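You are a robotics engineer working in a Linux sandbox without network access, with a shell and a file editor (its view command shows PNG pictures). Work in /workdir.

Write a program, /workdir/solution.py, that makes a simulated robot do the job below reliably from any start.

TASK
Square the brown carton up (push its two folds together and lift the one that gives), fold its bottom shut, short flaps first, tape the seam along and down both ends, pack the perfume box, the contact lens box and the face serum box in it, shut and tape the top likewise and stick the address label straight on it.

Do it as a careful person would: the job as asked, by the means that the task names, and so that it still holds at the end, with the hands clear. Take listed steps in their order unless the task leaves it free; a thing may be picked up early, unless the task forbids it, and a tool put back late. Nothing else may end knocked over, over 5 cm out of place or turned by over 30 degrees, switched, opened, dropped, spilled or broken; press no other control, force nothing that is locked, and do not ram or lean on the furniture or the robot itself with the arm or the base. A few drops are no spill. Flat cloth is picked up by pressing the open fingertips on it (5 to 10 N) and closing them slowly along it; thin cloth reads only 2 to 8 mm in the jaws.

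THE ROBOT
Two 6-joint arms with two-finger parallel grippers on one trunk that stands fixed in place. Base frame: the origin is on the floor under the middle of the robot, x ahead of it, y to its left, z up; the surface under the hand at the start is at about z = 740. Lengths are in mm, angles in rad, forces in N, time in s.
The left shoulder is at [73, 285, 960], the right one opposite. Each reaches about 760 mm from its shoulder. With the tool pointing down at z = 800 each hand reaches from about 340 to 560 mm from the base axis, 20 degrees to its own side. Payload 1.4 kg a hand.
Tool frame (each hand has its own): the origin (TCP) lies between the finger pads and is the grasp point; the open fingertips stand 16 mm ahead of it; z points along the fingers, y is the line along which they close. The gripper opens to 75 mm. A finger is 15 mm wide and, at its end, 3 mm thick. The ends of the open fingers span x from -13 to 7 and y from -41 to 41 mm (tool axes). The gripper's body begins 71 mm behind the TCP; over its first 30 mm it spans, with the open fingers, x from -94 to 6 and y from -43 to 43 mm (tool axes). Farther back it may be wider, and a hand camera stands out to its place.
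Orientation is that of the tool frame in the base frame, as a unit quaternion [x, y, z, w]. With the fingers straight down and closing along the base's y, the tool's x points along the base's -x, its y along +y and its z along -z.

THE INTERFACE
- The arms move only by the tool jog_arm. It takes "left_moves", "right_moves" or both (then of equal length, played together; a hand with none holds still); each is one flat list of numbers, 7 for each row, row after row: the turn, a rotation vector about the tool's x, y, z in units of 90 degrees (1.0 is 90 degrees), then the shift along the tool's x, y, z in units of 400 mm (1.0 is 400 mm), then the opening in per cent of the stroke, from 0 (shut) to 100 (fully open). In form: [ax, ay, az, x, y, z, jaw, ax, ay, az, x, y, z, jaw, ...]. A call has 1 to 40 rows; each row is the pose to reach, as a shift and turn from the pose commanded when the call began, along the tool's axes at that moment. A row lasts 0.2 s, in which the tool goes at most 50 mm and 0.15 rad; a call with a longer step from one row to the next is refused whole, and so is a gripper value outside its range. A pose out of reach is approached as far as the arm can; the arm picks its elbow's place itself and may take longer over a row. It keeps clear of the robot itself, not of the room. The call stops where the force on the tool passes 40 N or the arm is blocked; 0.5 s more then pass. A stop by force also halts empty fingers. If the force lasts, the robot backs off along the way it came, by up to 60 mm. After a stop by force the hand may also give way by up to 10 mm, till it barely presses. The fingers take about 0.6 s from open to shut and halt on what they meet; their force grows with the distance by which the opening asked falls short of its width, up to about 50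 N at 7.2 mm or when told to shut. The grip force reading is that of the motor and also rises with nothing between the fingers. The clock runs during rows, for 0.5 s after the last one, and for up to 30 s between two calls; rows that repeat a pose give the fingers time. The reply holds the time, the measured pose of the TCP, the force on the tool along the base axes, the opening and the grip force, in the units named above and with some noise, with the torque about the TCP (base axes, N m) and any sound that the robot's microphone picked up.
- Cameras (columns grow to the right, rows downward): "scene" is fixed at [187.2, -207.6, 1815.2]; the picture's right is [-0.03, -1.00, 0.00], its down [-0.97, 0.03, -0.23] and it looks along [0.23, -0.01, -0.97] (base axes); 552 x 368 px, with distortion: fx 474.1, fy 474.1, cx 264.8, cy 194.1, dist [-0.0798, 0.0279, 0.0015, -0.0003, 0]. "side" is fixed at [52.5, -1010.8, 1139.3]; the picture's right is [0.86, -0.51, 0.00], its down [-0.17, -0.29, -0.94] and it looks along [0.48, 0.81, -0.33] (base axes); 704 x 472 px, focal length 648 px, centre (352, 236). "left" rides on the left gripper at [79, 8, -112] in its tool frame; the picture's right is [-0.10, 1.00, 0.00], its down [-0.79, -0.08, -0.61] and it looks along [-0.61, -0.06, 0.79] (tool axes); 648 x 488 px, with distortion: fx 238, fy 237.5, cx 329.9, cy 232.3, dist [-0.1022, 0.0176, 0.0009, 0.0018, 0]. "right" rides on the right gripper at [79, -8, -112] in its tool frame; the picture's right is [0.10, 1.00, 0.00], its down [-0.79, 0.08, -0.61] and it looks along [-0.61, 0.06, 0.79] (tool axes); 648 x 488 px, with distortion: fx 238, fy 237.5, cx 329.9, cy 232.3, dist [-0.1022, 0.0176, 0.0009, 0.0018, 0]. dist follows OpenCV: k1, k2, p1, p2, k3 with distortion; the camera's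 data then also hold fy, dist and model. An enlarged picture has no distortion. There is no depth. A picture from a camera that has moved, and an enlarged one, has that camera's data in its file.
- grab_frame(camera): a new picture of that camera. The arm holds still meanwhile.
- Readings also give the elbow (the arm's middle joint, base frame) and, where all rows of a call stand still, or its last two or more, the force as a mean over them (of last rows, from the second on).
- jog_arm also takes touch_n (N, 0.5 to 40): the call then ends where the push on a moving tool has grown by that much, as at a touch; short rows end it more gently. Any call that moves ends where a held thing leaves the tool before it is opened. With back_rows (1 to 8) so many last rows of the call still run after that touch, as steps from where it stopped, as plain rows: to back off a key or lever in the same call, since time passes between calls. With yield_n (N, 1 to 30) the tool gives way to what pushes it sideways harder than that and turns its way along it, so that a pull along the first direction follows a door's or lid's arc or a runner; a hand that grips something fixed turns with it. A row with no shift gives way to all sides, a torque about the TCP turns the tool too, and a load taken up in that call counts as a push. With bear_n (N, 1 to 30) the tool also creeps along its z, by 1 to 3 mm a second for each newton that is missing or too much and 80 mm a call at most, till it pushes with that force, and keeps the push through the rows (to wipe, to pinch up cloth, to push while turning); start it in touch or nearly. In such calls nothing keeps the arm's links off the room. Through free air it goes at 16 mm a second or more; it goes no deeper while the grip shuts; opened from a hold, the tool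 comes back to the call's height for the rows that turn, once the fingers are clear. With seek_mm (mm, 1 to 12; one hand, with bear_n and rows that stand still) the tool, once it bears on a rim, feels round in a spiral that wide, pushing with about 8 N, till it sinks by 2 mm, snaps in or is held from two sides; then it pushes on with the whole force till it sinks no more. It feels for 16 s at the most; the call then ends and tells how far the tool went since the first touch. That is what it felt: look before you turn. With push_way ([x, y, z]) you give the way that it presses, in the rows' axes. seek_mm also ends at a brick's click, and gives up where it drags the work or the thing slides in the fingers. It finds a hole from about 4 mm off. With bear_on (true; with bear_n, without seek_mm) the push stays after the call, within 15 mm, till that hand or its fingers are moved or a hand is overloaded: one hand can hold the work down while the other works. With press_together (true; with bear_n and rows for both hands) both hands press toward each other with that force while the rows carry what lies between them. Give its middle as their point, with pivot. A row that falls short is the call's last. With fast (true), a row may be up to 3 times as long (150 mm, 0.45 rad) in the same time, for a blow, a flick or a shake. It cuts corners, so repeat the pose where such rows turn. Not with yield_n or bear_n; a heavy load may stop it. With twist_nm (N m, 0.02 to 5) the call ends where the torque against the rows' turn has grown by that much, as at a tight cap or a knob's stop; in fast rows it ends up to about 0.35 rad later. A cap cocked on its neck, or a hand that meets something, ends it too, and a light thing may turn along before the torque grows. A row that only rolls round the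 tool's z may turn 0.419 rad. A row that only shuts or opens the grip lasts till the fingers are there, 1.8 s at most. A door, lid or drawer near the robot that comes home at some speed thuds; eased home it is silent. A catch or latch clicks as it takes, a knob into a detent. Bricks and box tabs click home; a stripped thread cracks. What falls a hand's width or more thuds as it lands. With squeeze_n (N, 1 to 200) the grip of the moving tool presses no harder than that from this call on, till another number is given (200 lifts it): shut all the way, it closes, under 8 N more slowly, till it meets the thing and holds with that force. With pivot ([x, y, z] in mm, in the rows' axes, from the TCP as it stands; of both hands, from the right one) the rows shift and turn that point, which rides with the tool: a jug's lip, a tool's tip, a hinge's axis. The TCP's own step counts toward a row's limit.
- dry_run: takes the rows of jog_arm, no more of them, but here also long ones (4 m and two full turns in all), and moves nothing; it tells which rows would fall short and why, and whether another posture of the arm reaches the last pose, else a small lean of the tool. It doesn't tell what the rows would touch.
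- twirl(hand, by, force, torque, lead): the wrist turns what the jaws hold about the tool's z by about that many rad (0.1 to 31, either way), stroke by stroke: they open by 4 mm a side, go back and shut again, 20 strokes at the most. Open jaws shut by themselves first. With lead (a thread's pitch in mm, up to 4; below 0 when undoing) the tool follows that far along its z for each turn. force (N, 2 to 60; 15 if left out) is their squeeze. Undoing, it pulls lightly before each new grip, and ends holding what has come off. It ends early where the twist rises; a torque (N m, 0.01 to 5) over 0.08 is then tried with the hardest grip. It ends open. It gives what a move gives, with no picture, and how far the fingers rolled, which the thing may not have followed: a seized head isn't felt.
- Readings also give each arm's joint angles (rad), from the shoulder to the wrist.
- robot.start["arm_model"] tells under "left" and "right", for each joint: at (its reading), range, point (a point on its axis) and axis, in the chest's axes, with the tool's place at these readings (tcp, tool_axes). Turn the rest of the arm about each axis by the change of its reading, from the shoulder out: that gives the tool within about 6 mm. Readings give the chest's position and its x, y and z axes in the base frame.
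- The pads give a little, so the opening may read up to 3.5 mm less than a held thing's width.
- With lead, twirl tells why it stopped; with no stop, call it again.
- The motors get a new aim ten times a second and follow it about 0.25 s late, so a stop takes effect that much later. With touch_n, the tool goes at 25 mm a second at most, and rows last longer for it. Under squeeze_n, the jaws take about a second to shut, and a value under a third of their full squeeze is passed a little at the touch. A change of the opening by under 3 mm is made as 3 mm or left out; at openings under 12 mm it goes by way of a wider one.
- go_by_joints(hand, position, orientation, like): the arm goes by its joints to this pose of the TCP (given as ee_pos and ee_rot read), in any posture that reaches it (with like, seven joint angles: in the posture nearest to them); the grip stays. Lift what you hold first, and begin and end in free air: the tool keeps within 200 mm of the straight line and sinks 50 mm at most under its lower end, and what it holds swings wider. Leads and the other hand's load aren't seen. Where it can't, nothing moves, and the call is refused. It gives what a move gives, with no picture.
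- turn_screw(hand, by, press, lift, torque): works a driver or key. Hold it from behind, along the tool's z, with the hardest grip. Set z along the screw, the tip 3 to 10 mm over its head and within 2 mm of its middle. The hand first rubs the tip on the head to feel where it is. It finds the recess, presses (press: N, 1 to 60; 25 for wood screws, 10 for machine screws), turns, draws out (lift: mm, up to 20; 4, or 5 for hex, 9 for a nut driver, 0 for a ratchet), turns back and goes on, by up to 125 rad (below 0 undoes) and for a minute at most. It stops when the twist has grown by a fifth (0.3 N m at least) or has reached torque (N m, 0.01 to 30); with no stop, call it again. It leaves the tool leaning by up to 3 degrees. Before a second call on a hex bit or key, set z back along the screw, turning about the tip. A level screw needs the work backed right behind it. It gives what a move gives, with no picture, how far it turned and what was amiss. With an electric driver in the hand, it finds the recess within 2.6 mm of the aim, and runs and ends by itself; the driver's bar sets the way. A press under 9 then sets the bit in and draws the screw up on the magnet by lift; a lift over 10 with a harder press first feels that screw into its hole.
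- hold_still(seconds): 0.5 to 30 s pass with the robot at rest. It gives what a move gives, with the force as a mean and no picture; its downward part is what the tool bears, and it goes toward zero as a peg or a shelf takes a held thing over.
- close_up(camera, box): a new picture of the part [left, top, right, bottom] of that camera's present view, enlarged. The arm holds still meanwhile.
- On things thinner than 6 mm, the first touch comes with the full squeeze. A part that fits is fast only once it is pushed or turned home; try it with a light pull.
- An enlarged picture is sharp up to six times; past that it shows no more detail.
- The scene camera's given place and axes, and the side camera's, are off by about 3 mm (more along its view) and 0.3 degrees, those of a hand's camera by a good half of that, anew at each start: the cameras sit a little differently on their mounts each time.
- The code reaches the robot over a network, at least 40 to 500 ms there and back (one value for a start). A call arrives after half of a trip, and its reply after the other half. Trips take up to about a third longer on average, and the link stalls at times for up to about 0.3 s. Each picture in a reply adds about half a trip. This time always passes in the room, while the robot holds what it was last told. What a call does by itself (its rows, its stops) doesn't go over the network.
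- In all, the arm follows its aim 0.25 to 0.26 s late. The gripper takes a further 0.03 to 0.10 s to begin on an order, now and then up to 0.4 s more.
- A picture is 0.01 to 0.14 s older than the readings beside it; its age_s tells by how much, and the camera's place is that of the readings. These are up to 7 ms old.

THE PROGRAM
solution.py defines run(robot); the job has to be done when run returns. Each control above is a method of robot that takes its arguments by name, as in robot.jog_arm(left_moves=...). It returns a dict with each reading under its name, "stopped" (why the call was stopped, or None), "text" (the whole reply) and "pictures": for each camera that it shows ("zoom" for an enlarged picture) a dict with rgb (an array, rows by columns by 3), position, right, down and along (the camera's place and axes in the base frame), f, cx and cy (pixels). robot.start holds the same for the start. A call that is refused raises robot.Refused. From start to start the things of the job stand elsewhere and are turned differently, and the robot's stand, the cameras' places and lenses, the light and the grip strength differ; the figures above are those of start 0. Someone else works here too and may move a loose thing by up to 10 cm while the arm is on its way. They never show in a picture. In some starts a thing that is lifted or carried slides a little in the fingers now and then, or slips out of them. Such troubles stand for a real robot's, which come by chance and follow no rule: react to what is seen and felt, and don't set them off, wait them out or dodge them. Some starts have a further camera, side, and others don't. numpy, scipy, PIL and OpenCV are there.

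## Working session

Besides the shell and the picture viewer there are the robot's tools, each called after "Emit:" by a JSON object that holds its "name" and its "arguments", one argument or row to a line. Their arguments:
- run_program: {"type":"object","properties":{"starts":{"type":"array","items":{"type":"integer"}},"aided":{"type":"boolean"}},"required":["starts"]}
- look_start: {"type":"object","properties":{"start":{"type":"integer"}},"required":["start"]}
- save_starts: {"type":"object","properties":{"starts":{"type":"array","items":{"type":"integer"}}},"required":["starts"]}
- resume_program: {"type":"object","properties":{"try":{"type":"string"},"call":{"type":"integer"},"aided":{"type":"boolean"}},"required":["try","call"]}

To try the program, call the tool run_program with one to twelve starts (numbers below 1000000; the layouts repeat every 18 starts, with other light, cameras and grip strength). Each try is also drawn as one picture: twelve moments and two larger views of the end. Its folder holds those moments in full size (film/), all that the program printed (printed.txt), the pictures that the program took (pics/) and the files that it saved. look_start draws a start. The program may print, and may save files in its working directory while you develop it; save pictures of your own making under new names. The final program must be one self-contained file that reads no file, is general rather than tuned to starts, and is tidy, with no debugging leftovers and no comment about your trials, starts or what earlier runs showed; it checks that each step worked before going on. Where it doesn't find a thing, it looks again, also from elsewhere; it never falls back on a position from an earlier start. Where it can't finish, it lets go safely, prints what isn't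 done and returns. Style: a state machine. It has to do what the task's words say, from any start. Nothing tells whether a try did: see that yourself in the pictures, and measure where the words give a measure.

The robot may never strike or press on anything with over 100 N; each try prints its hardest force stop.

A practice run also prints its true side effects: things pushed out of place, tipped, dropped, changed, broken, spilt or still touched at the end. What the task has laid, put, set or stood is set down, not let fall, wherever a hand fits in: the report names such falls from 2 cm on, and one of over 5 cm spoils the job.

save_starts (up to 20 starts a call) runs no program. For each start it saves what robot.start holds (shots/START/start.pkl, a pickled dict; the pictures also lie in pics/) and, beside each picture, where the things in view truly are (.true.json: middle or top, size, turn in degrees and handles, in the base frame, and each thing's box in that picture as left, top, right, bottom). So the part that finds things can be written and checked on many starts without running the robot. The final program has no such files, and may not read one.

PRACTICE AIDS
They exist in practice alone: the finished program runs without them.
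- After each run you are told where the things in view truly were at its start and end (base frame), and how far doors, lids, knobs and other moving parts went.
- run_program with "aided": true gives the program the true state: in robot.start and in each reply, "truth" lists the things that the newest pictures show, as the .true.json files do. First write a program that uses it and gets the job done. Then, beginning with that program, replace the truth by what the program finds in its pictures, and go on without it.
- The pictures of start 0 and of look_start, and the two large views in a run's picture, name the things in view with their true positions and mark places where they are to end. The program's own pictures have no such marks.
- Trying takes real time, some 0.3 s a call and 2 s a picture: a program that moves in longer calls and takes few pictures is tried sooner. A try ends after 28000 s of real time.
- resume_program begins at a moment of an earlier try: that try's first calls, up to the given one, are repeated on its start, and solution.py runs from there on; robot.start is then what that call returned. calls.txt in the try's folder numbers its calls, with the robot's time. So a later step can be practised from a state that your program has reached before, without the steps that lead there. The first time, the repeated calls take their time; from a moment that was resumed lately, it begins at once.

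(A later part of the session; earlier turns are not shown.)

```bash
cd /workdir; cat dev/job.py
```

```text
# ---------------------------------------------------------------- the job

# Where the carton may stand for each kind of work, as (x, y, yaw), the likelier places first.
FLAT_PLACES = choices((380, 350, 410, 320, 440), (-183, -210, -155, -240, -125, -275), (8, 0, 16))
SHORT_PLACES = choices((380, 360, 400, 340, 420, 320), (-140, -120, -160, -100, -185), (-8, -13, -3, 4))
LONG_PLACES = choices((380, 400, 360, 420, 340), (-200, -170, -230, -260, -290), (-8, -2, -13, 5))
TAPING_PLACES = choices((385, 365, 405, 345, 425, 445, 325, 465), (-140, -170, -110, -200, -80, -235), (43, 48, 38))
LYING_PLACES = choices((420, 395, 445, 370, 470, 345), (-140, -110, -175, -210, -80, -245), (0, 12, -12, -25))
PACKING_PLACES = choices((370, 350, 390, 330, 410, 310), (-80, -55, -110, -30), (-30, -38, -22, -46))
LABEL_PLACES = choices((380, 350, 410, 320), (-130, -80, -180, -30), (30, 42, -25, -38, 15, -10))
LOOKOUTS = ((LEFT, (380, 170)), (RIGHT, (420, -450)), (RIGHT, (400, -180)), (LEFT, (400, -20)))
WORK_LEFT, GUN_LEFT, TRIES = 90.0, -475.0, 5


def best(candidates, spare, enough=2.0):
    """The first candidate with enough room, else the one with most, and that room. The demand eases as the search goes on."""
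    top = None, -np.inf
    for n, candidate in enumerate(candidates):
        value = spare(candidate)
        if value > top[1]:
            top = candidate, value
        if top[1] >= enough - min(0.08 * n, 4):
            break
    return top


def least(*spares):
    """The least of some rooms, which are worked out only as long as there is hope."""
    value = np.inf
    for spare in spares:
        value = min(value, spare())
        if value < -8:
            break
    return value


class Job:
    """The state machine. Each state looks at the work, does one step if that is needed, and returns the next state."""

    def __init__(self, robot):
        self.robot, self.arms = robot, Arms(robot)
        self.eyes = Eyes(robot, self.arms)
        self.K = self.G = self.gun_home = self.L = self.edges = None
        self.beyond = [block(900, -210, 0, (500, 540, 400))]
        self.uncalibrated, self.goods, self.inside, self.taped = list(HANDS), {}, [], []
        self.grip = self.good_held = self.label_held = None
        self.labelled, self.counts = False, Counter()

    def run(self):
        state = self.find_flat
        while state:
            try:
                state = state()
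            except (Trouble, self.robot.Refused) as trouble:
                state = self.recover(state, trouble)

    def attempt(self, what, tries=TRIES):
        self.counts[what] += 1
        if self.counts[what] > tries:
            raise Spent(f"I didn't manage to {what}")

    # -------- knowing where things are

    def around(self, *but):
        """What hands and carton keep clear of."""
        if self.edges is None:
            return self.beyond + [block(500, 0, 0, (700, 1600, 80))]
        things = dict(self.goods, gun=gun_box(self.G), feeder=feeder_box(self.L))
        return self.beyond + [box for name, box in things.items() if name not in but]

    def everything(self, *but):
        return self.around(*but) + (self.K.panels() if self.K else [])

    def park(self):
        """Takes both hands out of the scene camera's way, the one with the shorter way first if it can."""
        arms, away = self.arms, [h for h in HANDS if apart(self.arms.aim(h), PARK[h])[0] > 30]
        away.sort(key=lambda h: apart(arms.aim(h), PARK[h])[0])
        for hand in away[:-1]:
            with suppress(Trouble):
                arms.travel(hand, PARK[hand], self.everything(), guarded=False)
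                away.remove(hand)
        for hand in away[::-1]:
            arms.travel(hand, PARK[hand], self.everything(), guarded=False)
        for hand in HANDS:
            arms.regain(hand)

    def views(self):
        """Pictures to search in: the scene camera's, then the hand cameras' from several places."""
        self.park()
        yield self.eyes.look("scene")
        for hand, (x, y) in LOOKOUTS:
            with suppress(Trouble):
                self.eyes.go_looking(hand, vec(x, y, TABLE), -Z, (330, 280), self.everything())
                view = self.eyes.look(hand)
                self.park()
                yield view

    def find(self, what, guess):
        for view in self.views():
            found = guess(view)
            if found is not None:
                return found
        raise Trouble(f"I can't find the {what}")

    def see_flat(self):
        C = self.find("flat carton", guess_flat)
        C, share = fit_flat(self.eyes.zoom(apply(C, (75, 0, 10)), 190), C)
        if share < 0.4:
            raise Trouble("the flat carton's edges aren't clear")
        self.K = opened(C)
        note("flat", C[:2, 3], self.K.yaw, share)

    def see_gun(self):
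        G = self.find("tape gun", guess_gun)
        fitted, share = fit_gun(self.eyes.zoom(apply(G, (0, 0, 30)), 160), G)
        self.G = fitted if share > 0.3 else G

    def see_label(self):
        L = self.find("address label", guess_label)
        fitted, share = fit_fed_label(self.eyes.zoom(L[:3, 3], 90), L)
        self.L = fitted if share > 0.4 else L

    def see_good(self, name):
        box = self.find(name, lambda view: guess_good(view, name))
        fitted, share = fit_good(self.eyes.zoom(box[0][:3, 3], 90), name, box)
        self.goods[name] = fitted if share > 0.4 else box

    def see(self, skew=0, flaps=0):
        """Finds the opened carton again; its skew and its upper flaps may be off by about so many degrees."""
        self.park()
        K = self.K
        free = flaps * (K.flaps[K.upper] < 80 * DEG) * (not K.lying)
        for wide in (False, False, True, False, True):
            sight = self.eyes.sight(K.middle + 30 * Z)
            before, starts = K, rough_cartons(sight, self.K) if wide else [K]
            fits = [fit_carton(sight, M, (15, 15, 6, skew, *(free * (M.lying == self.K.lying)))) for M in starts]
            K = max(fits, key=lambda fit: fit[1])[0]
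            note("seen", describe(K), sight.agreement(K))
            if sight.agreement(K) > 0.7 and apart(K.T, before.T)[0] < 40:
                self.K = K
                return sight
        raise Trouble("I can't make out how the carton stands")

    def guard(self):
        if displaced(self.eyes.sight(self.K.middle + 30 * Z), self.K):
            raise Trouble("the carton has been moved")

    # -------- choosing and reaching places

    def stands(self, K):
        """Whether the carton is well on the table and clear of the other things."""
        overhang = 60 if K.lying else 25 if K.upper == LID or abs(K.yaw) > 30 else -8
        front = min(T[0, 3] - np.abs(T[0, :3]) @ half for T, half in K.panels())
        return front + overhang > self.edges[0] and carton_room(K, self.around()) > 10

    def place(self, K, places, *spares):
        """The carton at the place that has most room by all these measures, and that room."""
        candidates = (N for N in (K.moved(*place) for place in places) if self.stands(N))
        N, room = best(candidates, lambda N: least(*[partial(spare, N) for spare in spares]))
        note("place", N and describe(N), room)
        if N is None:
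            raise Trouble("no room for the carton")
        return N, room

    def bring(self, places, spare):
        """Moves the standing carton to one of the places, unless it has room enough where it is."""
        arms, boxes = self.arms, self.around()
        if spare(self.K) >= 0:
            return
        by_flap = not self.inside and self.K.flaps[self.K.upper][self.K.facing(-self.K.far)] < 20 * DEG
        way_spare, move = (flap_spare, carry_by_flap) if by_flap else (carry_spare, carry)
        goal, room = self.place(self.K, places, spare)
        for _ in range(4):
            if spare(self.K) >= min(room, 0) - 2:
                return
            K = self.K
            stages = [K.moved(*(K.middle + s * (goal.middle - K.middle))[:2], K.yaw + t * (goal.yaw - K.yaw))
                      for s, t in ((1, 1), (1, 0.5), (0.5, 0.5), (1, 0), (0, 0.5))]
            N, _ = best(stages, lambda N: way_spare(arms, K, N, boxes), 0)
            move(arms, K, N, boxes)
            self.K = N
            self.see(10 * (not self.taped), 8)
        raise Trouble("the carton didn't get to its place")

    def ready_gun(self):
        """Turns the gun so that it can be taken for taping, and moves it out of the carton's way."""
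        arms = self.arms
        for _ in range(3):
            G, boxes = self.G, self.everything("gun")
            if gun_spare(arms, G, boxes) >= 0 and G[1, 3] < GUN_LEFT + 15:
                return
            moves = choices((0, -25, -50, 25, -80), (0, -25, -50, 30, 60), (0, 10, 18, 26, 34, 42, 50))
            goals = [slid(G, (dx, min(0, GUN_LEFT - G[1, 3]) + dy, turn * DEG + 1e-9)) for dx, dy, turn in moves]
            goal, room = best((M for M in goals if M[0, 3] > self.edges[0] + 80), lambda M: least(
                lambda: gun_spare(arms, M, boxes) - 4,
                lambda: min(clearance(carried(inv(blend(G, M, s)), GUN_BALLS), boxes) for s in (0.5, 1)) - 6,
                lambda: shove_posture(arms, G, M, boxes).spare - 2))
            note("gun goal", difference(G, goal)[2] / DEG, goal[:2, 3] - G[:2, 3], room)
            self.shove(goal)
        raise Trouble("the tape gun didn't come to lie well")

    def shove(self, goal):
        shove_gun(self.arms, self.eyes, self.G, goal, self.everything("gun"))
        self.G = goal
        self.see_gun()

    def put_aside(self, name):
        """Moves a box to a free spot left of the work, where the hand can take it again."""
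        arms, (B, half), boxes = self.arms, self.goods[name], self.everything(name)
        self.park()
        view = self.eyes.look("scene")
        bare, along = bare_table(view), np.linspace(-1, 1, 5) * half[0]
        spots = choices((170, 215, 260, 305, 350), (330, 280, 385, 235, 440, 495), (0, 30, -30, 60, 90, -60))
        spots = [block(x, y, yaw * DEG + 1e-9, 2 * half)[0] for y, x, yaw in spots]

        def spare(S):
            ground = face(S, -half[0] - 8, half[0] + 8, -half[1] - 8, half[1] + 8, -half[2])
            if ground[:, 1].min() < WORK_LEFT + 20 or np.prod(shows(view, bare, ground)) < 0.9:
                return -np.inf
            return least(lambda: clearance(carried(inv(S), np.array([(x, 0, 0, half[1]) for x in along])), boxes) - 24,
                         lambda: good_posture(arms, [S], half, boxes).spare - 4,
                         lambda: good_posture(arms, [B, S], half, boxes, ANY_GRIP).spare - 1)

        S, room = best(spots, spare)
        if S is None:
            raise Trouble(f"no free spot for the {name}")
        note("aside", name, S[:2, 3], room)
        self.take(name, good_posture(arms, [B, S], half, boxes, ANY_GRIP))
        self.goods[name] = S, half
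        self.set_down()

    def take(self, name, posture):
        at = need(posture, f"take the {name}")
        self.good_held = name, at
        self.goods[name] = pick(self.arms, self.eyes, name, self.goods[name], at, self.everything(name))

    def set_down(self):
        name, at = self.good_held
        set_aside(self.arms, at, *self.goods[name], self.everything(name))
        self.good_held = None

    # -------- the states

    def find_flat(self):
        self.attempt("find the carton")
        self.see_flat()
        far = max(T[0, 3] + np.abs(T[0, :3]) @ half for T, half in self.K.panels())
        self.beyond = [block(max(far + 10, 600) + 250, -210, 0, (500, 540, 400))]
        return self.calibrate

    def calibrate(self):
        """Finds each arm's offsets from its camera's pictures of the flat carton."""
        if not self.uncalibrated:
            return self.survey
        arms, eyes, hand = self.arms, self.eyes, self.uncalibrated[0]
        self.attempt(f"calibrate the {hand} arm", 4)
        C, sights, arms.fix[hand] = flat_frame(self.K), [], np.zeros(9)
        for T in eyes.viewpoints(hand, apply(C, (75, 0, 10)), self.around()):
            with suppress(Trouble):
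                arms.travel(hand, T, self.around())
                view = eyes.look(hand)
                seen, share, normal = fit_camera(view, C)
                if share > 0.3:
                    sights.append((view.raw, seen, normal))
                    misfits = eyes.calibrate(hand, sights)
        self.see_flat()
        far, turn = apart(C, flat_frame(self.K))
        note("calibrated", hand, len(sights), sights and misfits, far)
        if far < 3 and turn < DEG and len(sights) >= 4 and np.sort(misfits)[3] < 8:
            self.uncalibrated.remove(hand)
        return self.calibrate

    def survey(self):
        self.attempt("find all things")
        self.see_gun()
        self.see_label()
        for name in GOODS:
            self.see_good(name)
        self.gun_home, self.edges = self.G, table_edges(self.eyes.look("scene"))
        self.arms.guard = self.guard
        return self.clear_table

    def clear_table(self):
        """Moves the boxes and the gun out of the carton's way."""
        for name, (B, half) in self.goods.items():
            if B[1, 3] - np.abs(B[1, :3]) @ half < WORK_LEFT:
                self.attempt(f"move the {name} aside")
                self.put_aside(name)
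                self.see_good(name)
                return self.clear_table
        self.ready_gun()
        return self.lay_ready

    def lay_ready(self):
        """Slides the flat carton to where it can be squared and stood up."""
        self.see_flat()
        arms, K, boxes = self.arms, self.K, self.around()
        upright, _ = self.place(tumbled(opened(flat_frame(K), 90)), SHORT_PLACES, lambda N: shorts_spare(arms, N, boxes))
        spares = (lambda N: squaring_spare(arms, N, boxes),
                  lambda N: flap_spare(arms, opened(flat_frame(N), 85), upright, boxes))
        here = least(*[partial(spare, K) for spare in spares])
        if here >= 0 or self.counts["slide the carton"] >= 2 and here >= -4:
            return self.square
        self.attempt("slide the carton")
        N, _ = self.place(K, FLAT_PLACES, lambda N: slide_way(K, N, boxes)[1] - 2, *spares)
        slide(arms, K, N, boxes)
        self.K = N
        return self.lay_ready

    def square(self):
        self.attempt("square the carton")
        Squarer(self.arms, self.K, self.around()).square()
        self.K = opened(flat_frame(self.K), 85)
        self.see(skew=20)
        return self.stand_up

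    def stand_up(self):
        if not self.K.lying:
            return self.fold_shorts
        self.attempt("stand the carton up")
        arms, K, boxes = self.arms, self.K, self.around()
        N, _ = self.place(tumbled(K), SHORT_PLACES, lambda N: flap_spare(arms, K, N, boxes), lambda N: shorts_spare(arms, N, boxes))
        carry_by_flap(arms, K, N, boxes)
        self.K = N
        self.see(10, 8)
        return self.stand_up

    def fold_shorts(self):
        arms, boxes = self.arms, self.around()
        for hand in (RIGHT, LEFT):
            K = self.K
            if K.flaps[K.upper][K.facing(SIDE[hand] * K.left)] < 60 * DEG:
                self.attempt(f"fold the {hand} short flap of the {END_NAMES[K.upper]}", 4)
                self.bring(SHORT_PLACES, lambda N: shorts_spare(arms, N, boxes) + 3)
                fold_shorts(arms, self.K, hand, boxes)
                self.K.skew = np.pi / 2
                self.see(6 * (not self.taped), 10)
                return self.fold_shorts
        return self.fold_longs

    def fold_longs(self):
        arms, boxes = self.arms, self.around()
        for side, name in ((-1, "near"), (1, "far")):
            K = self.K
            if K.flaps[K.upper][K.facing(side * K.far)] < HALF_SHUT * DEG:
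                self.attempt(f"fold the {name} long flap of the {END_NAMES[K.upper]}", 4)
                self.bring(LONG_PLACES, lambda N: longs_spare(arms, N, boxes))
                fold_long(arms, self.K, self.K.facing(side * self.K.far), boxes)
                self.see(4 * (not self.taped), 10)
                return self.fold_longs
        return self.tape

    def tape(self):
        arms, end = self.arms, self.K.upper
        self.attempt(f"tape the {END_NAMES[end]}", 6)
        self.bring(TAPING_PLACES, lambda N: taping_spare(arms, N, self.around("gun")))
        self.ready_gun()
        self.grip = TAPING_GRIP
        self.G, self.grip = take_gun(arms, self.eyes, self.G, self.everything("gun"))
        far, turn = apart(self.grip, TAPING_GRIP)
        if far > 9 or turn > 10 * DEG:
            raise Trouble("the tape gun has slid in the fingers")
        self.K.skew = np.pi / 2
        taper = Taper(arms, self.eyes, self.K, self.grip, self.around("gun"))
        try:
            taper.lay()
        finally:
            self.grip = taper.grip
        self.return_gun()
        return self.check_tape

    def return_gun(self):
        put_gun(self.arms, self.eyes, self.G, self.grip, self.everything("gun"))
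        self.grip = None

    def check_tape(self):
        self.attempt("see the tape", 12)
        sight = self.see()
        shares = [seam_taped(sight.view, self.K)] + [tail_taped(self.arms, self.eyes, self.K, h, self.everything()) for h in HANDS]
        note("tape", *shares)
        self.taped.append(self.K.upper)
        return self.turn_over if self.K.upper == BOTTOM else self.peel_label

    def turn_over(self):
        """Lays the carton on a long wall, and stands it on its bottom by a lid flap."""
        arms, K, boxes = self.arms, self.K, self.around()
        if K.upper == LID and not K.lying:
            return self.pack
        self.attempt("turn the carton over", 7)
        lying = K if K.lying else tumbled(K)
        reachable = [lambda N: flap_spare(arms, K, N, boxes)] if K.lying else []
        N, _ = self.place(tumbled(lying), PACKING_PLACES, lambda N: packing_spare(arms, N, boxes), *reachable)
        if K.lying:
            carry_by_flap(arms, K, N, boxes)
        else:
            upright = N
            N, _ = self.place(lying, LYING_PLACES, lambda N: carry_spare(arms, K, N, boxes), lambda N: flap_spare(arms, N, upright, boxes))
            carry(arms, K, N, boxes)
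        self.K = N
        self.see(flaps=10)
        return self.turn_over

    def pack(self):
        arms = self.arms
        name = next((name for name in GOODS if name not in self.inside), None)
        if name is None:
            self.see(flaps=8)
            return self.fold_shorts
        self.attempt(f"pack the {name}")
        self.bring(PACKING_PLACES, lambda N: packing_spare(arms, N, self.around()))
        self.see_good(name)
        B, half = self.goods[name]
        posture = good_posture(arms, [B], half, self.everything(name))
        if posture.spare < 2:
            self.put_aside(name)
            return self.pack
        self.take(name, posture)
        put_in(arms, self.K, self.goods[name][1], LANES[len(self.inside)], self.around(name))
        self.good_held = None
        self.look_inside()
        return self.pack

    def look_inside(self):
        """Notes the boxes that the left hand's camera sees in the carton."""
        self.arms.grip(LEFT, 48, squeeze_n=200)
        self.arms.travel(LEFT, in_carton(self.K, MIDDLE_LANE, OVER_CARTON), self.everything(), keep=10, guarded=False)
        for name in packed(self.eyes.look(LEFT), self.K):
            if name not in self.inside:
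                self.inside.append(name)
                del self.goods[name]
        note("inside", self.inside)

    def peel_label(self):
        arms = self.arms
        self.attempt("peel the label off")
        self.see_label()
        L, boxes = self.L, self.around("feeder")

        def spare(hand, N):
            return labelling_spare(arms, L, N, hand, boxes)

        self.bring(LABEL_PLACES, lambda N: best(HANDS, lambda hand: spare(hand, N))[1])
        hand, _ = best(HANDS, lambda hand: spare(hand, self.K), 0)
        at = need(label_posture(arms, L, self.K, hand, boxes), "take the label")
        peel(arms, hand, at, L, self.everything())
        self.label_held = hand, at
        return self.stick_label

    def stick_label(self):
        self.attempt("stick the label on", 3)
        lay_label(self.arms, *self.label_held, self.K, self.around())
        self.label_held, self.labelled = None, True
        self.see()
        return self.tidy

    def tidy(self):
        """Puts the gun back as it lay, and takes the hands away."""
        self.attempt("put the tape gun back")
        self.see_gun()
        far, turn = apart(self.G, self.gun_home)
        if far > 20 or turn > 12 * DEG:
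            self.shove(self.gun_home)
            return self.tidy
        self.park()
        return None

    # -------- trouble

    def let_go(self):
        """Puts down what the hands hold, but for the label, and draws them back."""
        arms = self.arms
        if self.grip is not None and arms.load[RIGHT] is not None:
            arms.back_off(LEFT)
            arms.back_off(RIGHT, Z)
            self.return_gun()
        if self.good_held and arms.load[LEFT] is not None and arms.gap(LEFT) > 15:
            self.set_down()
        self.grip = self.good_held = None
        for hand in HANDS:
            if not self.label_held or self.label_held[0] != hand:
                arms.load[hand] = None
                if arms.gap(hand) > 0.6:
                    arms.grip(hand, max(arms.gap(hand) + 12, 30), squeeze_n=200)
                arms.back_off(hand)
        self.park()

    def recover(self, state, trouble):
        """Lets go, looks at everything anew, and tells which state to go on with."""
        print(f"{state.__name__}: {trouble}")
        note("TROUBLE", state.__name__, trouble)
        for _ in range(3):
            with suppress(Trouble, self.robot.Refused):
                self.let_go()
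                if isinstance(trouble, Spent) or self.counts["trouble"] > 20:
                    break
                self.counts["trouble"] += 1
                return self.look_anew(state)
        print("Not done:", self.undone())
        return None

    def look_anew(self, state):
        if self.edges is None:
            return self.find_flat
        if state in (self.clear_table, self.lay_ready, self.square):
            state = self.clear_table
            self.see_flat()
        else:
            self.see(8 * (not self.taped), 25)
        if state == self.pack:
            with suppress(Trouble):
                self.look_inside()
        self.see_gun()
        for name in list(self.goods):
            self.see_good(name)
        return state

    def undone(self):
        steps = [("taping the bottom", BOTTOM in self.taped), *[(f"packing the {name}", name in self.inside) for name in GOODS],
                 ("taping the top", LID in self.taped), ("the label", self.labelled)]
        return ", ".join(step for step, done in steps if not done) or "putting the tape gun back"


def run(robot):
    Job(robot).run()
```

```bash
cd /workdir; cat dev/fake.py; cat dev/rig.py; cat dev/lab.py
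```

```text
#!/usr/bin/env python3
"""fake.py layouts...: the whole job on an ideal kinematic robot; perception is stubbed."""
import sys,os
from multiprocessing import Pool
def one(i):
    os.makedirs(f'/tmp/fake{i}',exist_ok=True);os.chdir(f'/tmp/fake{i}')
    G={'__name__':'sol_'};exec(compile(open('/workdir/solution.py').read(),'solution.py','exec'),G);globals().update(G)
    import json
    T={t['name']:t for f in glob.glob(f'/workdir/shots/{i}/pics/*.true.json') for t in json.load(open(f))['things']}
    S=pickle.load(open(f'/workdir/shots/{i}/start.pkl','rb'));v=View(S['pictures']['scene'])
    N=('front','right','back','left');names=['brown carton']+[f'brown carton {n} wall' for n in N[1:]]+[f'brown carton {n} {w} flap' for w in('bottom','top') for n in N]
    A,B=(np.array(x,float) for x in zip(*[(b[0][:3,3],T[k]['centre']) for b,k in zip(opened(np.eye(4)).panels(),names) if k in T]))
    a0,b0=A-A.mean(0),B-B.mean(0);yaw=np.arctan2((a0[:,0]*b0[:,1]-a0[:,1]*b0[:,0]).sum(),(a0[:,:2]*b0[:,:2]).sum());R=rot(Z,yaw);C=pose(R,(*(B.mean(0)-R@A.mean(0))[:2],TABLE))
    guns={9:(430,-600,10),13:(440,-480,15),14:(430,-500,0),17:(476,-618,5)}
    class Fake:
        class Refused(Exception): pass
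        start=S
        def read(s):
            r={'stopped':None,'text':'heard: rip snap'*0,'time':round(s.t,1)}
            for h,T in s.T.items(): r[h+'_ee_pos']=T[:3,3];r[h+'_ee_rot']=Rot.from_matrix(T[:3,:3]).as_quat();r[h+'_finger_gap']=s.gap[h];r[h+'_wrist_force']=[0,0,0]
            return r
        def jog_arm(s,**k):
            for h in s.T:
                if h+'_moves' in k:
                    rows=np.reshape(k[h+'_moves'],(-1,7));T0=last=s.T[h]
                    for r in rows:
                        T=T0@pose(Rot.from_rotvec(r[:3]*np.pi/2).as_matrix(),r[3:6]*400);d,an=apart(T,last);last=T;assert d<=50 and an<=.15,(d,an)
                    s.T[h]=T;q=k.get('squeeze_n',200);s.gap[h]=max(rows[-1,6]*.75,2*s.job.goods[s.job.good_held[0]][1][1] if q==8 else 2 if q<200 else 0)
            s.t+=.2*len(rows)+.7;return s.read()
        def hold_still(s,seconds): s.t+=seconds;return s.read()
    edges=table_edges(v);G['table_edges']=lambda v:edges;G['HANDLE_GAP']=(-1,80);G['fit_gun']=lambda v,g,*a:(g,1);G['fit_grip']=lambda v,g,*a:(g,1);G['fit_good']=lambda v,n,b:(b,1)
    G['seam_taped']=lambda *a:0;G['shows']=lambda v,m,p:(float(p[:,0].min()>edges[0] and p[:,1].max()<edges[1]),1);G['keep']=lambda *a:0;G['bare_table']=lambda v:0
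    G['packed']=lambda *a:list(GOODS)[:len(J.inside)+1]
    Eyes.look=lambda *a:v;Arms.heard=property(lambda s:'rip snap',lambda s,x:0)
    ex=Arms.exerting
    def exerting(s,h,T,*p):
        f=sys._getframe()
        while f:
            if f.f_code.co_name=='choose' or f.f_code.co_name.endswith('_spare'): return ex(s,h,T,*p)
            f=f.f_back
        if s.solve(h,ex(s,h,T,*p))[1]<0: raise Trouble('loaded aim out of reach')
        return T
    Arms.exerting=exerting;Taper.reach=lambda s,*a:s.lead(*a[:3])
    class Off(Dev):
        def see(s,*a,**k): s.park();return Sight.__new__(Sight)
        def guard(s): pass
        def shot(s,t): pass
        def ck(s,n): pass
        def see_flat(s): s.park();s.K=s.K or opened(C)
        def calibrate(s): return s.survey
        def see_gun(s):
            s.park()
            if s.G is None: s.G=pose(rot(Z,guns[i][2]*DEG+1e-9),(*guns[i][:2],TABLE)) if i in guns else guess_gun(v)
        def see_label(s): t=T['address label'];s.L=pose(rot(Z,(t['yaw']+90)*DEG+1e-9),t['centre'])
        def see_good(s,n): s.park();t=T[n];s.goods.setdefault(n,(pose(rot(Z,t['yaw']*DEG),t['centre']),GOODS[n][1]/2))
        def recover(s,*a): return None
    Sight.view=v
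    nd=G['need']
    def need_(p,what,least=0.):
        if p.spare<least: log('!! need',what,round(p.spare),p.at and p.at.args)
        return nd(p,what,least)
    G['need']=need_
    F=Fake();J=F.job=Off(F);F.T={h:J.arms.sent[h].copy() for h in HANDS};F.gap={h:75 for h in HANDS};F.t=0
    try: J.run()
    except Exception: log('!!',traceback.format_exc()[-600:])
    L=open('log.txt').read().split('\n')
    if os.environ.get('V'): return '\n'.join(l for l in L if not l.startswith(('  . fold','  . roller','  . swing','  . long','  . short')))
    return f'{i} cpu {time.process_time():.0f} sim {F.t:.0f} '+' | '.join(l.replace('  . ','') for l in L if l.startswith('!!') or l.startswith(('  . place','  . gun goal','  . aside')) and float(l.split()[-1])<0)
with Pool(min(os.cpu_count(),9),maxtasksperchild=1) as p:
    for r in p.imap(one,[int(x) for x in sys.argv[1:]] or range(18)): print(r,flush=True)

# ---- development only
import pickle, time, os, glob, sys, types, traceback
np.set_printoptions(precision=1,suppress=True,linewidth=200)
_m=types.ModuleType("sol");sys.modules["sol"]=_m
for _c in(View,Carton): setattr(_m,_c.__name__,_c);_c.__module__="sol"
_log=open('log.txt','w')
def log(*a): print(*a,file=_log,flush=True)
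def note(*a): log('  .',*[round(float(x),2 if abs(x)<1.01 else 1) if isinstance(x,(float,np.floating)) else np.array(x) if isinstance(x,tuple) else x for x in a])
class Spy:
    def __init__(s,r): s.r=r;s.n=0;s.start=r.start;s.truth=r.start.get('truth',[]);s.Refused=r.Refused;s.t=0
    def __getattr__(s,k):
        def f(**kw):
            s.n+=1
            r=getattr(s.r,k)(**kw)
            if r.get('truth'): s.truth=r['truth']
            s.t=r.get('time',s.t)
            if k in('jog_arm','hold_still','go_by_joints'):
                for l in r['text'].split('\n'):
                    if l.strip() and not l.startswith(('stops so far','left_','right_','time','chest','left joints','right joints')): log(f'  .{l[7:]}' if l.startswith('heard') else f'   TEXT[{s.n}] {l[:200]}')
            return r
        return f
_k=[0]
def keep(view,name):
    _k[0]+=1
    im=(view.rgb if hasattr(view,'rgb') else view)[:,:,::-1].copy();cv2.putText(im,f'{_k[0]} {name}',(5,22),0,.7,(0,255,255),2)
    cv2.imwrite(f'v{_k[0]:03d}_{name}.png',im)
def describe(K): return f"{K.middle[0]:.0f} {K.middle[1]:.0f} {'L' if K.lying else 'SU'[K.upper==LID]} yaw {K.yaw:.0f} skew {K.skew/DEG:.0f} {np.round(K.flaps[K.upper]/DEG).astype(int)}"
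def drawn(v,K):
    im=v.rgb.copy()
    for T,half in K.panels()[4:]:
        for p in v.project(apply(T,RIM[::3]*half)): cv2.circle(im,(int(p[0]+.5),int(p[1]+.5)),1,(0,255,0),-1)
    return im
STATES='find_flat calibrate survey clear_table lay_ready square stand_up fold_shorts fold_longs tape check_tape turn_over pack peel_label stick_label tidy'.split()
class Dev(Job):
    def __init__(s,robot,stop=None,resume=None):
        s.stop,s.first=stop,'find_flat'
        if not resume:
            super().__init__(Spy(robot));s.side=View(robot.start['pictures']['side']) if 'side' in robot.start['pictures'] else None;return
        d=pickle.load(open(glob.glob(f'/workdir/runs/{resume[0]}/*_{resume[1]}.ck')[0],'rb'));r=Spy(robot);r.n=d['n']
        s.__dict__.update(d['j']);s.robot=r;s.stop,s.first=stop,d['state']
        SIDEVIEW.append(s.side);s.arms=Arms.__new__(Arms);s.arms.__dict__.update(d['a']);s.arms.robot=r;s.arms.guard=s.guard if s.edges is not None else None
        s.eyes=Eyes.__new__(Eyes);s.eyes.__dict__.update(d['e']);s.eyes.robot=r;s.eyes.arms=s.arms
    def ck(s,name):
        cut=lambda o:{k:v for k,v in o.__dict__.items() if k not in('robot','arms','eyes','guard')}
        if not s.label_held: pickle.dump(dict(a=cut(s.arms),e=cut(s.eyes),j=cut(s),n=s.robot.n,state=name),open(f'{name}_{s.robot.n}.ck','wb'))
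    def run(s):
        state=getattr(s,s.first);n=-1
        while state:
            name=state.__name__
            if s.robot.n!=n: s.ck(name);log(f'{name} n={s.robot.n} t={s.robot.t:.0f} cpu={time.process_time():.0f}')
            n=s.robot.n
            if name==s.stop: s.ck(name);return
            try: state=state()
            except (Trouble,s.robot.Refused) as t:
                log('!!',name,t,[f.name for f in traceback.extract_tb(t.__traceback__)][2:],s.robot.n);s.counts['shots']+=1;s.counts['shots']<3 and s.shot('trouble');state=s.recover(state,t)
        log('END',s.robot.t,s.undone());s.shot('end')
    def shot(s,tag):
        p=s.K.middle if s.K else vec(400,-100,760);keep(s.eyes.zoom(p,260),tag)
        if s.side:
            c=s.side.project(p);k=200*s.side.f[0]/np.linalg.norm(s.side.T[:3,3]-p);w,h=s.side.size
            keep(s.robot.close_up(camera='side',box=[int(x) for x in(max(0,c[0]-k*1.5),max(0,c[1]-k),min(w,c[0]+k*1.5),min(h,c[1]+k))])['pictures']['zoom']['rgb'],tag)
    def see(s,*a,**k):
        S=super().see(*a,**k);keep(drawn(S.view,s.K),'see');pickle.dump(((S.view.rgb,S.view.f,S.view.c,S.view.T,S.view.white),s.K),open(f'see{_k[0]:03d}.pkl','wb'))
        T={t['name'].replace('brown carton','c'):t for t in s.robot.truth}
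        if T: log('    true',' '.join(sorted(f"{''.join(w[0] for w in k.split()[1:3])}={t['now']:.0f}" for k,t in T.items() if 'now' in t)))
        return S
def snap(a,p,tag,r=170):
    v=View(a.robot.start['pictures']['side']) if 'side' in a.robot.start.get('pictures',{}) else SIDEVIEW[0]
    c=v.project(p);k=r*v.f[0]/np.linalg.norm(v.T[:3,3]-p);w,h=v.size
    keep(a.robot.close_up(camera='side',box=[int(x) for x in(max(0,c[0]-k*1.5),max(0,c[1]-k),min(w,c[0]+k*1.5),min(h,c[1]+k))])['pictures']['zoom']['rgb'],str(tag))
SIDEVIEW=[];SNAP=False
"""offline: all modules, ideal arms"""
import os,sys,types,numpy as np
os.makedirs('/tmp/fake',exist_ok=True);_d=os.getcwd();os.chdir('/tmp/fake')
_src=open('/workdir/solution.py').read()
exec(compile(_src,'solution.py','exec'),globals());os.chdir(_d)
import pickle,json,glob
class _R: start=pickle.load(open('/workdir/shots/8/start.pkl','rb'))
a=Arms(_R())
def truth(i):
    T={}
    for f in glob.glob(f'/workdir/shots/{i}/pics/*.true.json'):
        for t in json.load(open(f))['things']: T[t['name']]=t
    return T
def seen(f):
    (rgb,fo,c,T,white),K=pickle.load(open(f,'rb'))
    v=View(dict(rgb=rgb,f=fo[0],fy=fo[1],cx=c[0]+.5,cy=c[1]+.5),T,white)
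    return Sight(v,np.zeros(rgb.shape[:2],bool)),K
def tile(ims,n,w=500):
    ims=[cv2.resize(i if i.ndim==3 else np.dstack([i]*3),(w,w*3//4),interpolation=cv2.INTER_AREA) for i in ims]
    ims+=[np.zeros_like(ims[0])]*(-len(ims)%n)
    cv2.imwrite('/tmp/a.png',np.vstack([np.hstack(ims[i:i+n]) for i in range(0,len(ims),n)])[:,:,::-1])
def ck(f):
    d=pickle.load(open(glob.glob(f)[0],'rb'));J=Job.__new__(Job);J.__dict__.update(d['j']);J.arms=Arms.__new__(Arms);J.arms.__dict__.update(d['a']);return J
def why(arms,hand,steps,gap,others=None):
    for n,(T,avoid,touch) in enumerate(steps):
        q,m=arms.solve(hand,T);b=arms.balls(hand,T,gap);depth=(b[:,:3]-T[:3,3])@T[:3,2]+b[:,3];hind=(depth<-12)|(np.arange(len(b))>=2*len(FINGER))
        def w(bs,bx):
            if not bx: return '-'
            D=np.array([box_distance(*x,bs) for x in bx]);i,j=np.unravel_index(D.argmin(),D.shape);return f'{D.min():.0f}(box{i},ball{j})'
        print(' ',n,f'reach {m/DEG*2-6:.0f} j{np.minimum(q-Q_LOW,Q_HIGH-q).argmin()}','avoid',w(b,avoid+BODY),'touch',w(b[hind],touch+[TOP]),f'own {own_clearance(hand,T,b):.0f}','' if others is None else round(ball_clearance(b,others)-10))
_choose=choose
def explain(f):
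    global choose
    def c(arms,hand,at,options,steps,gap,enough,others=None):
        p=_choose(arms,hand,at,options,steps,gap,enough,others);print(hand,p.at and p.at.args,round(p.spare,1));p.at and why(arms,hand,steps(p.at),gap,others);return p
    choose=c
    try: return f()
    finally: choose=_choose
```

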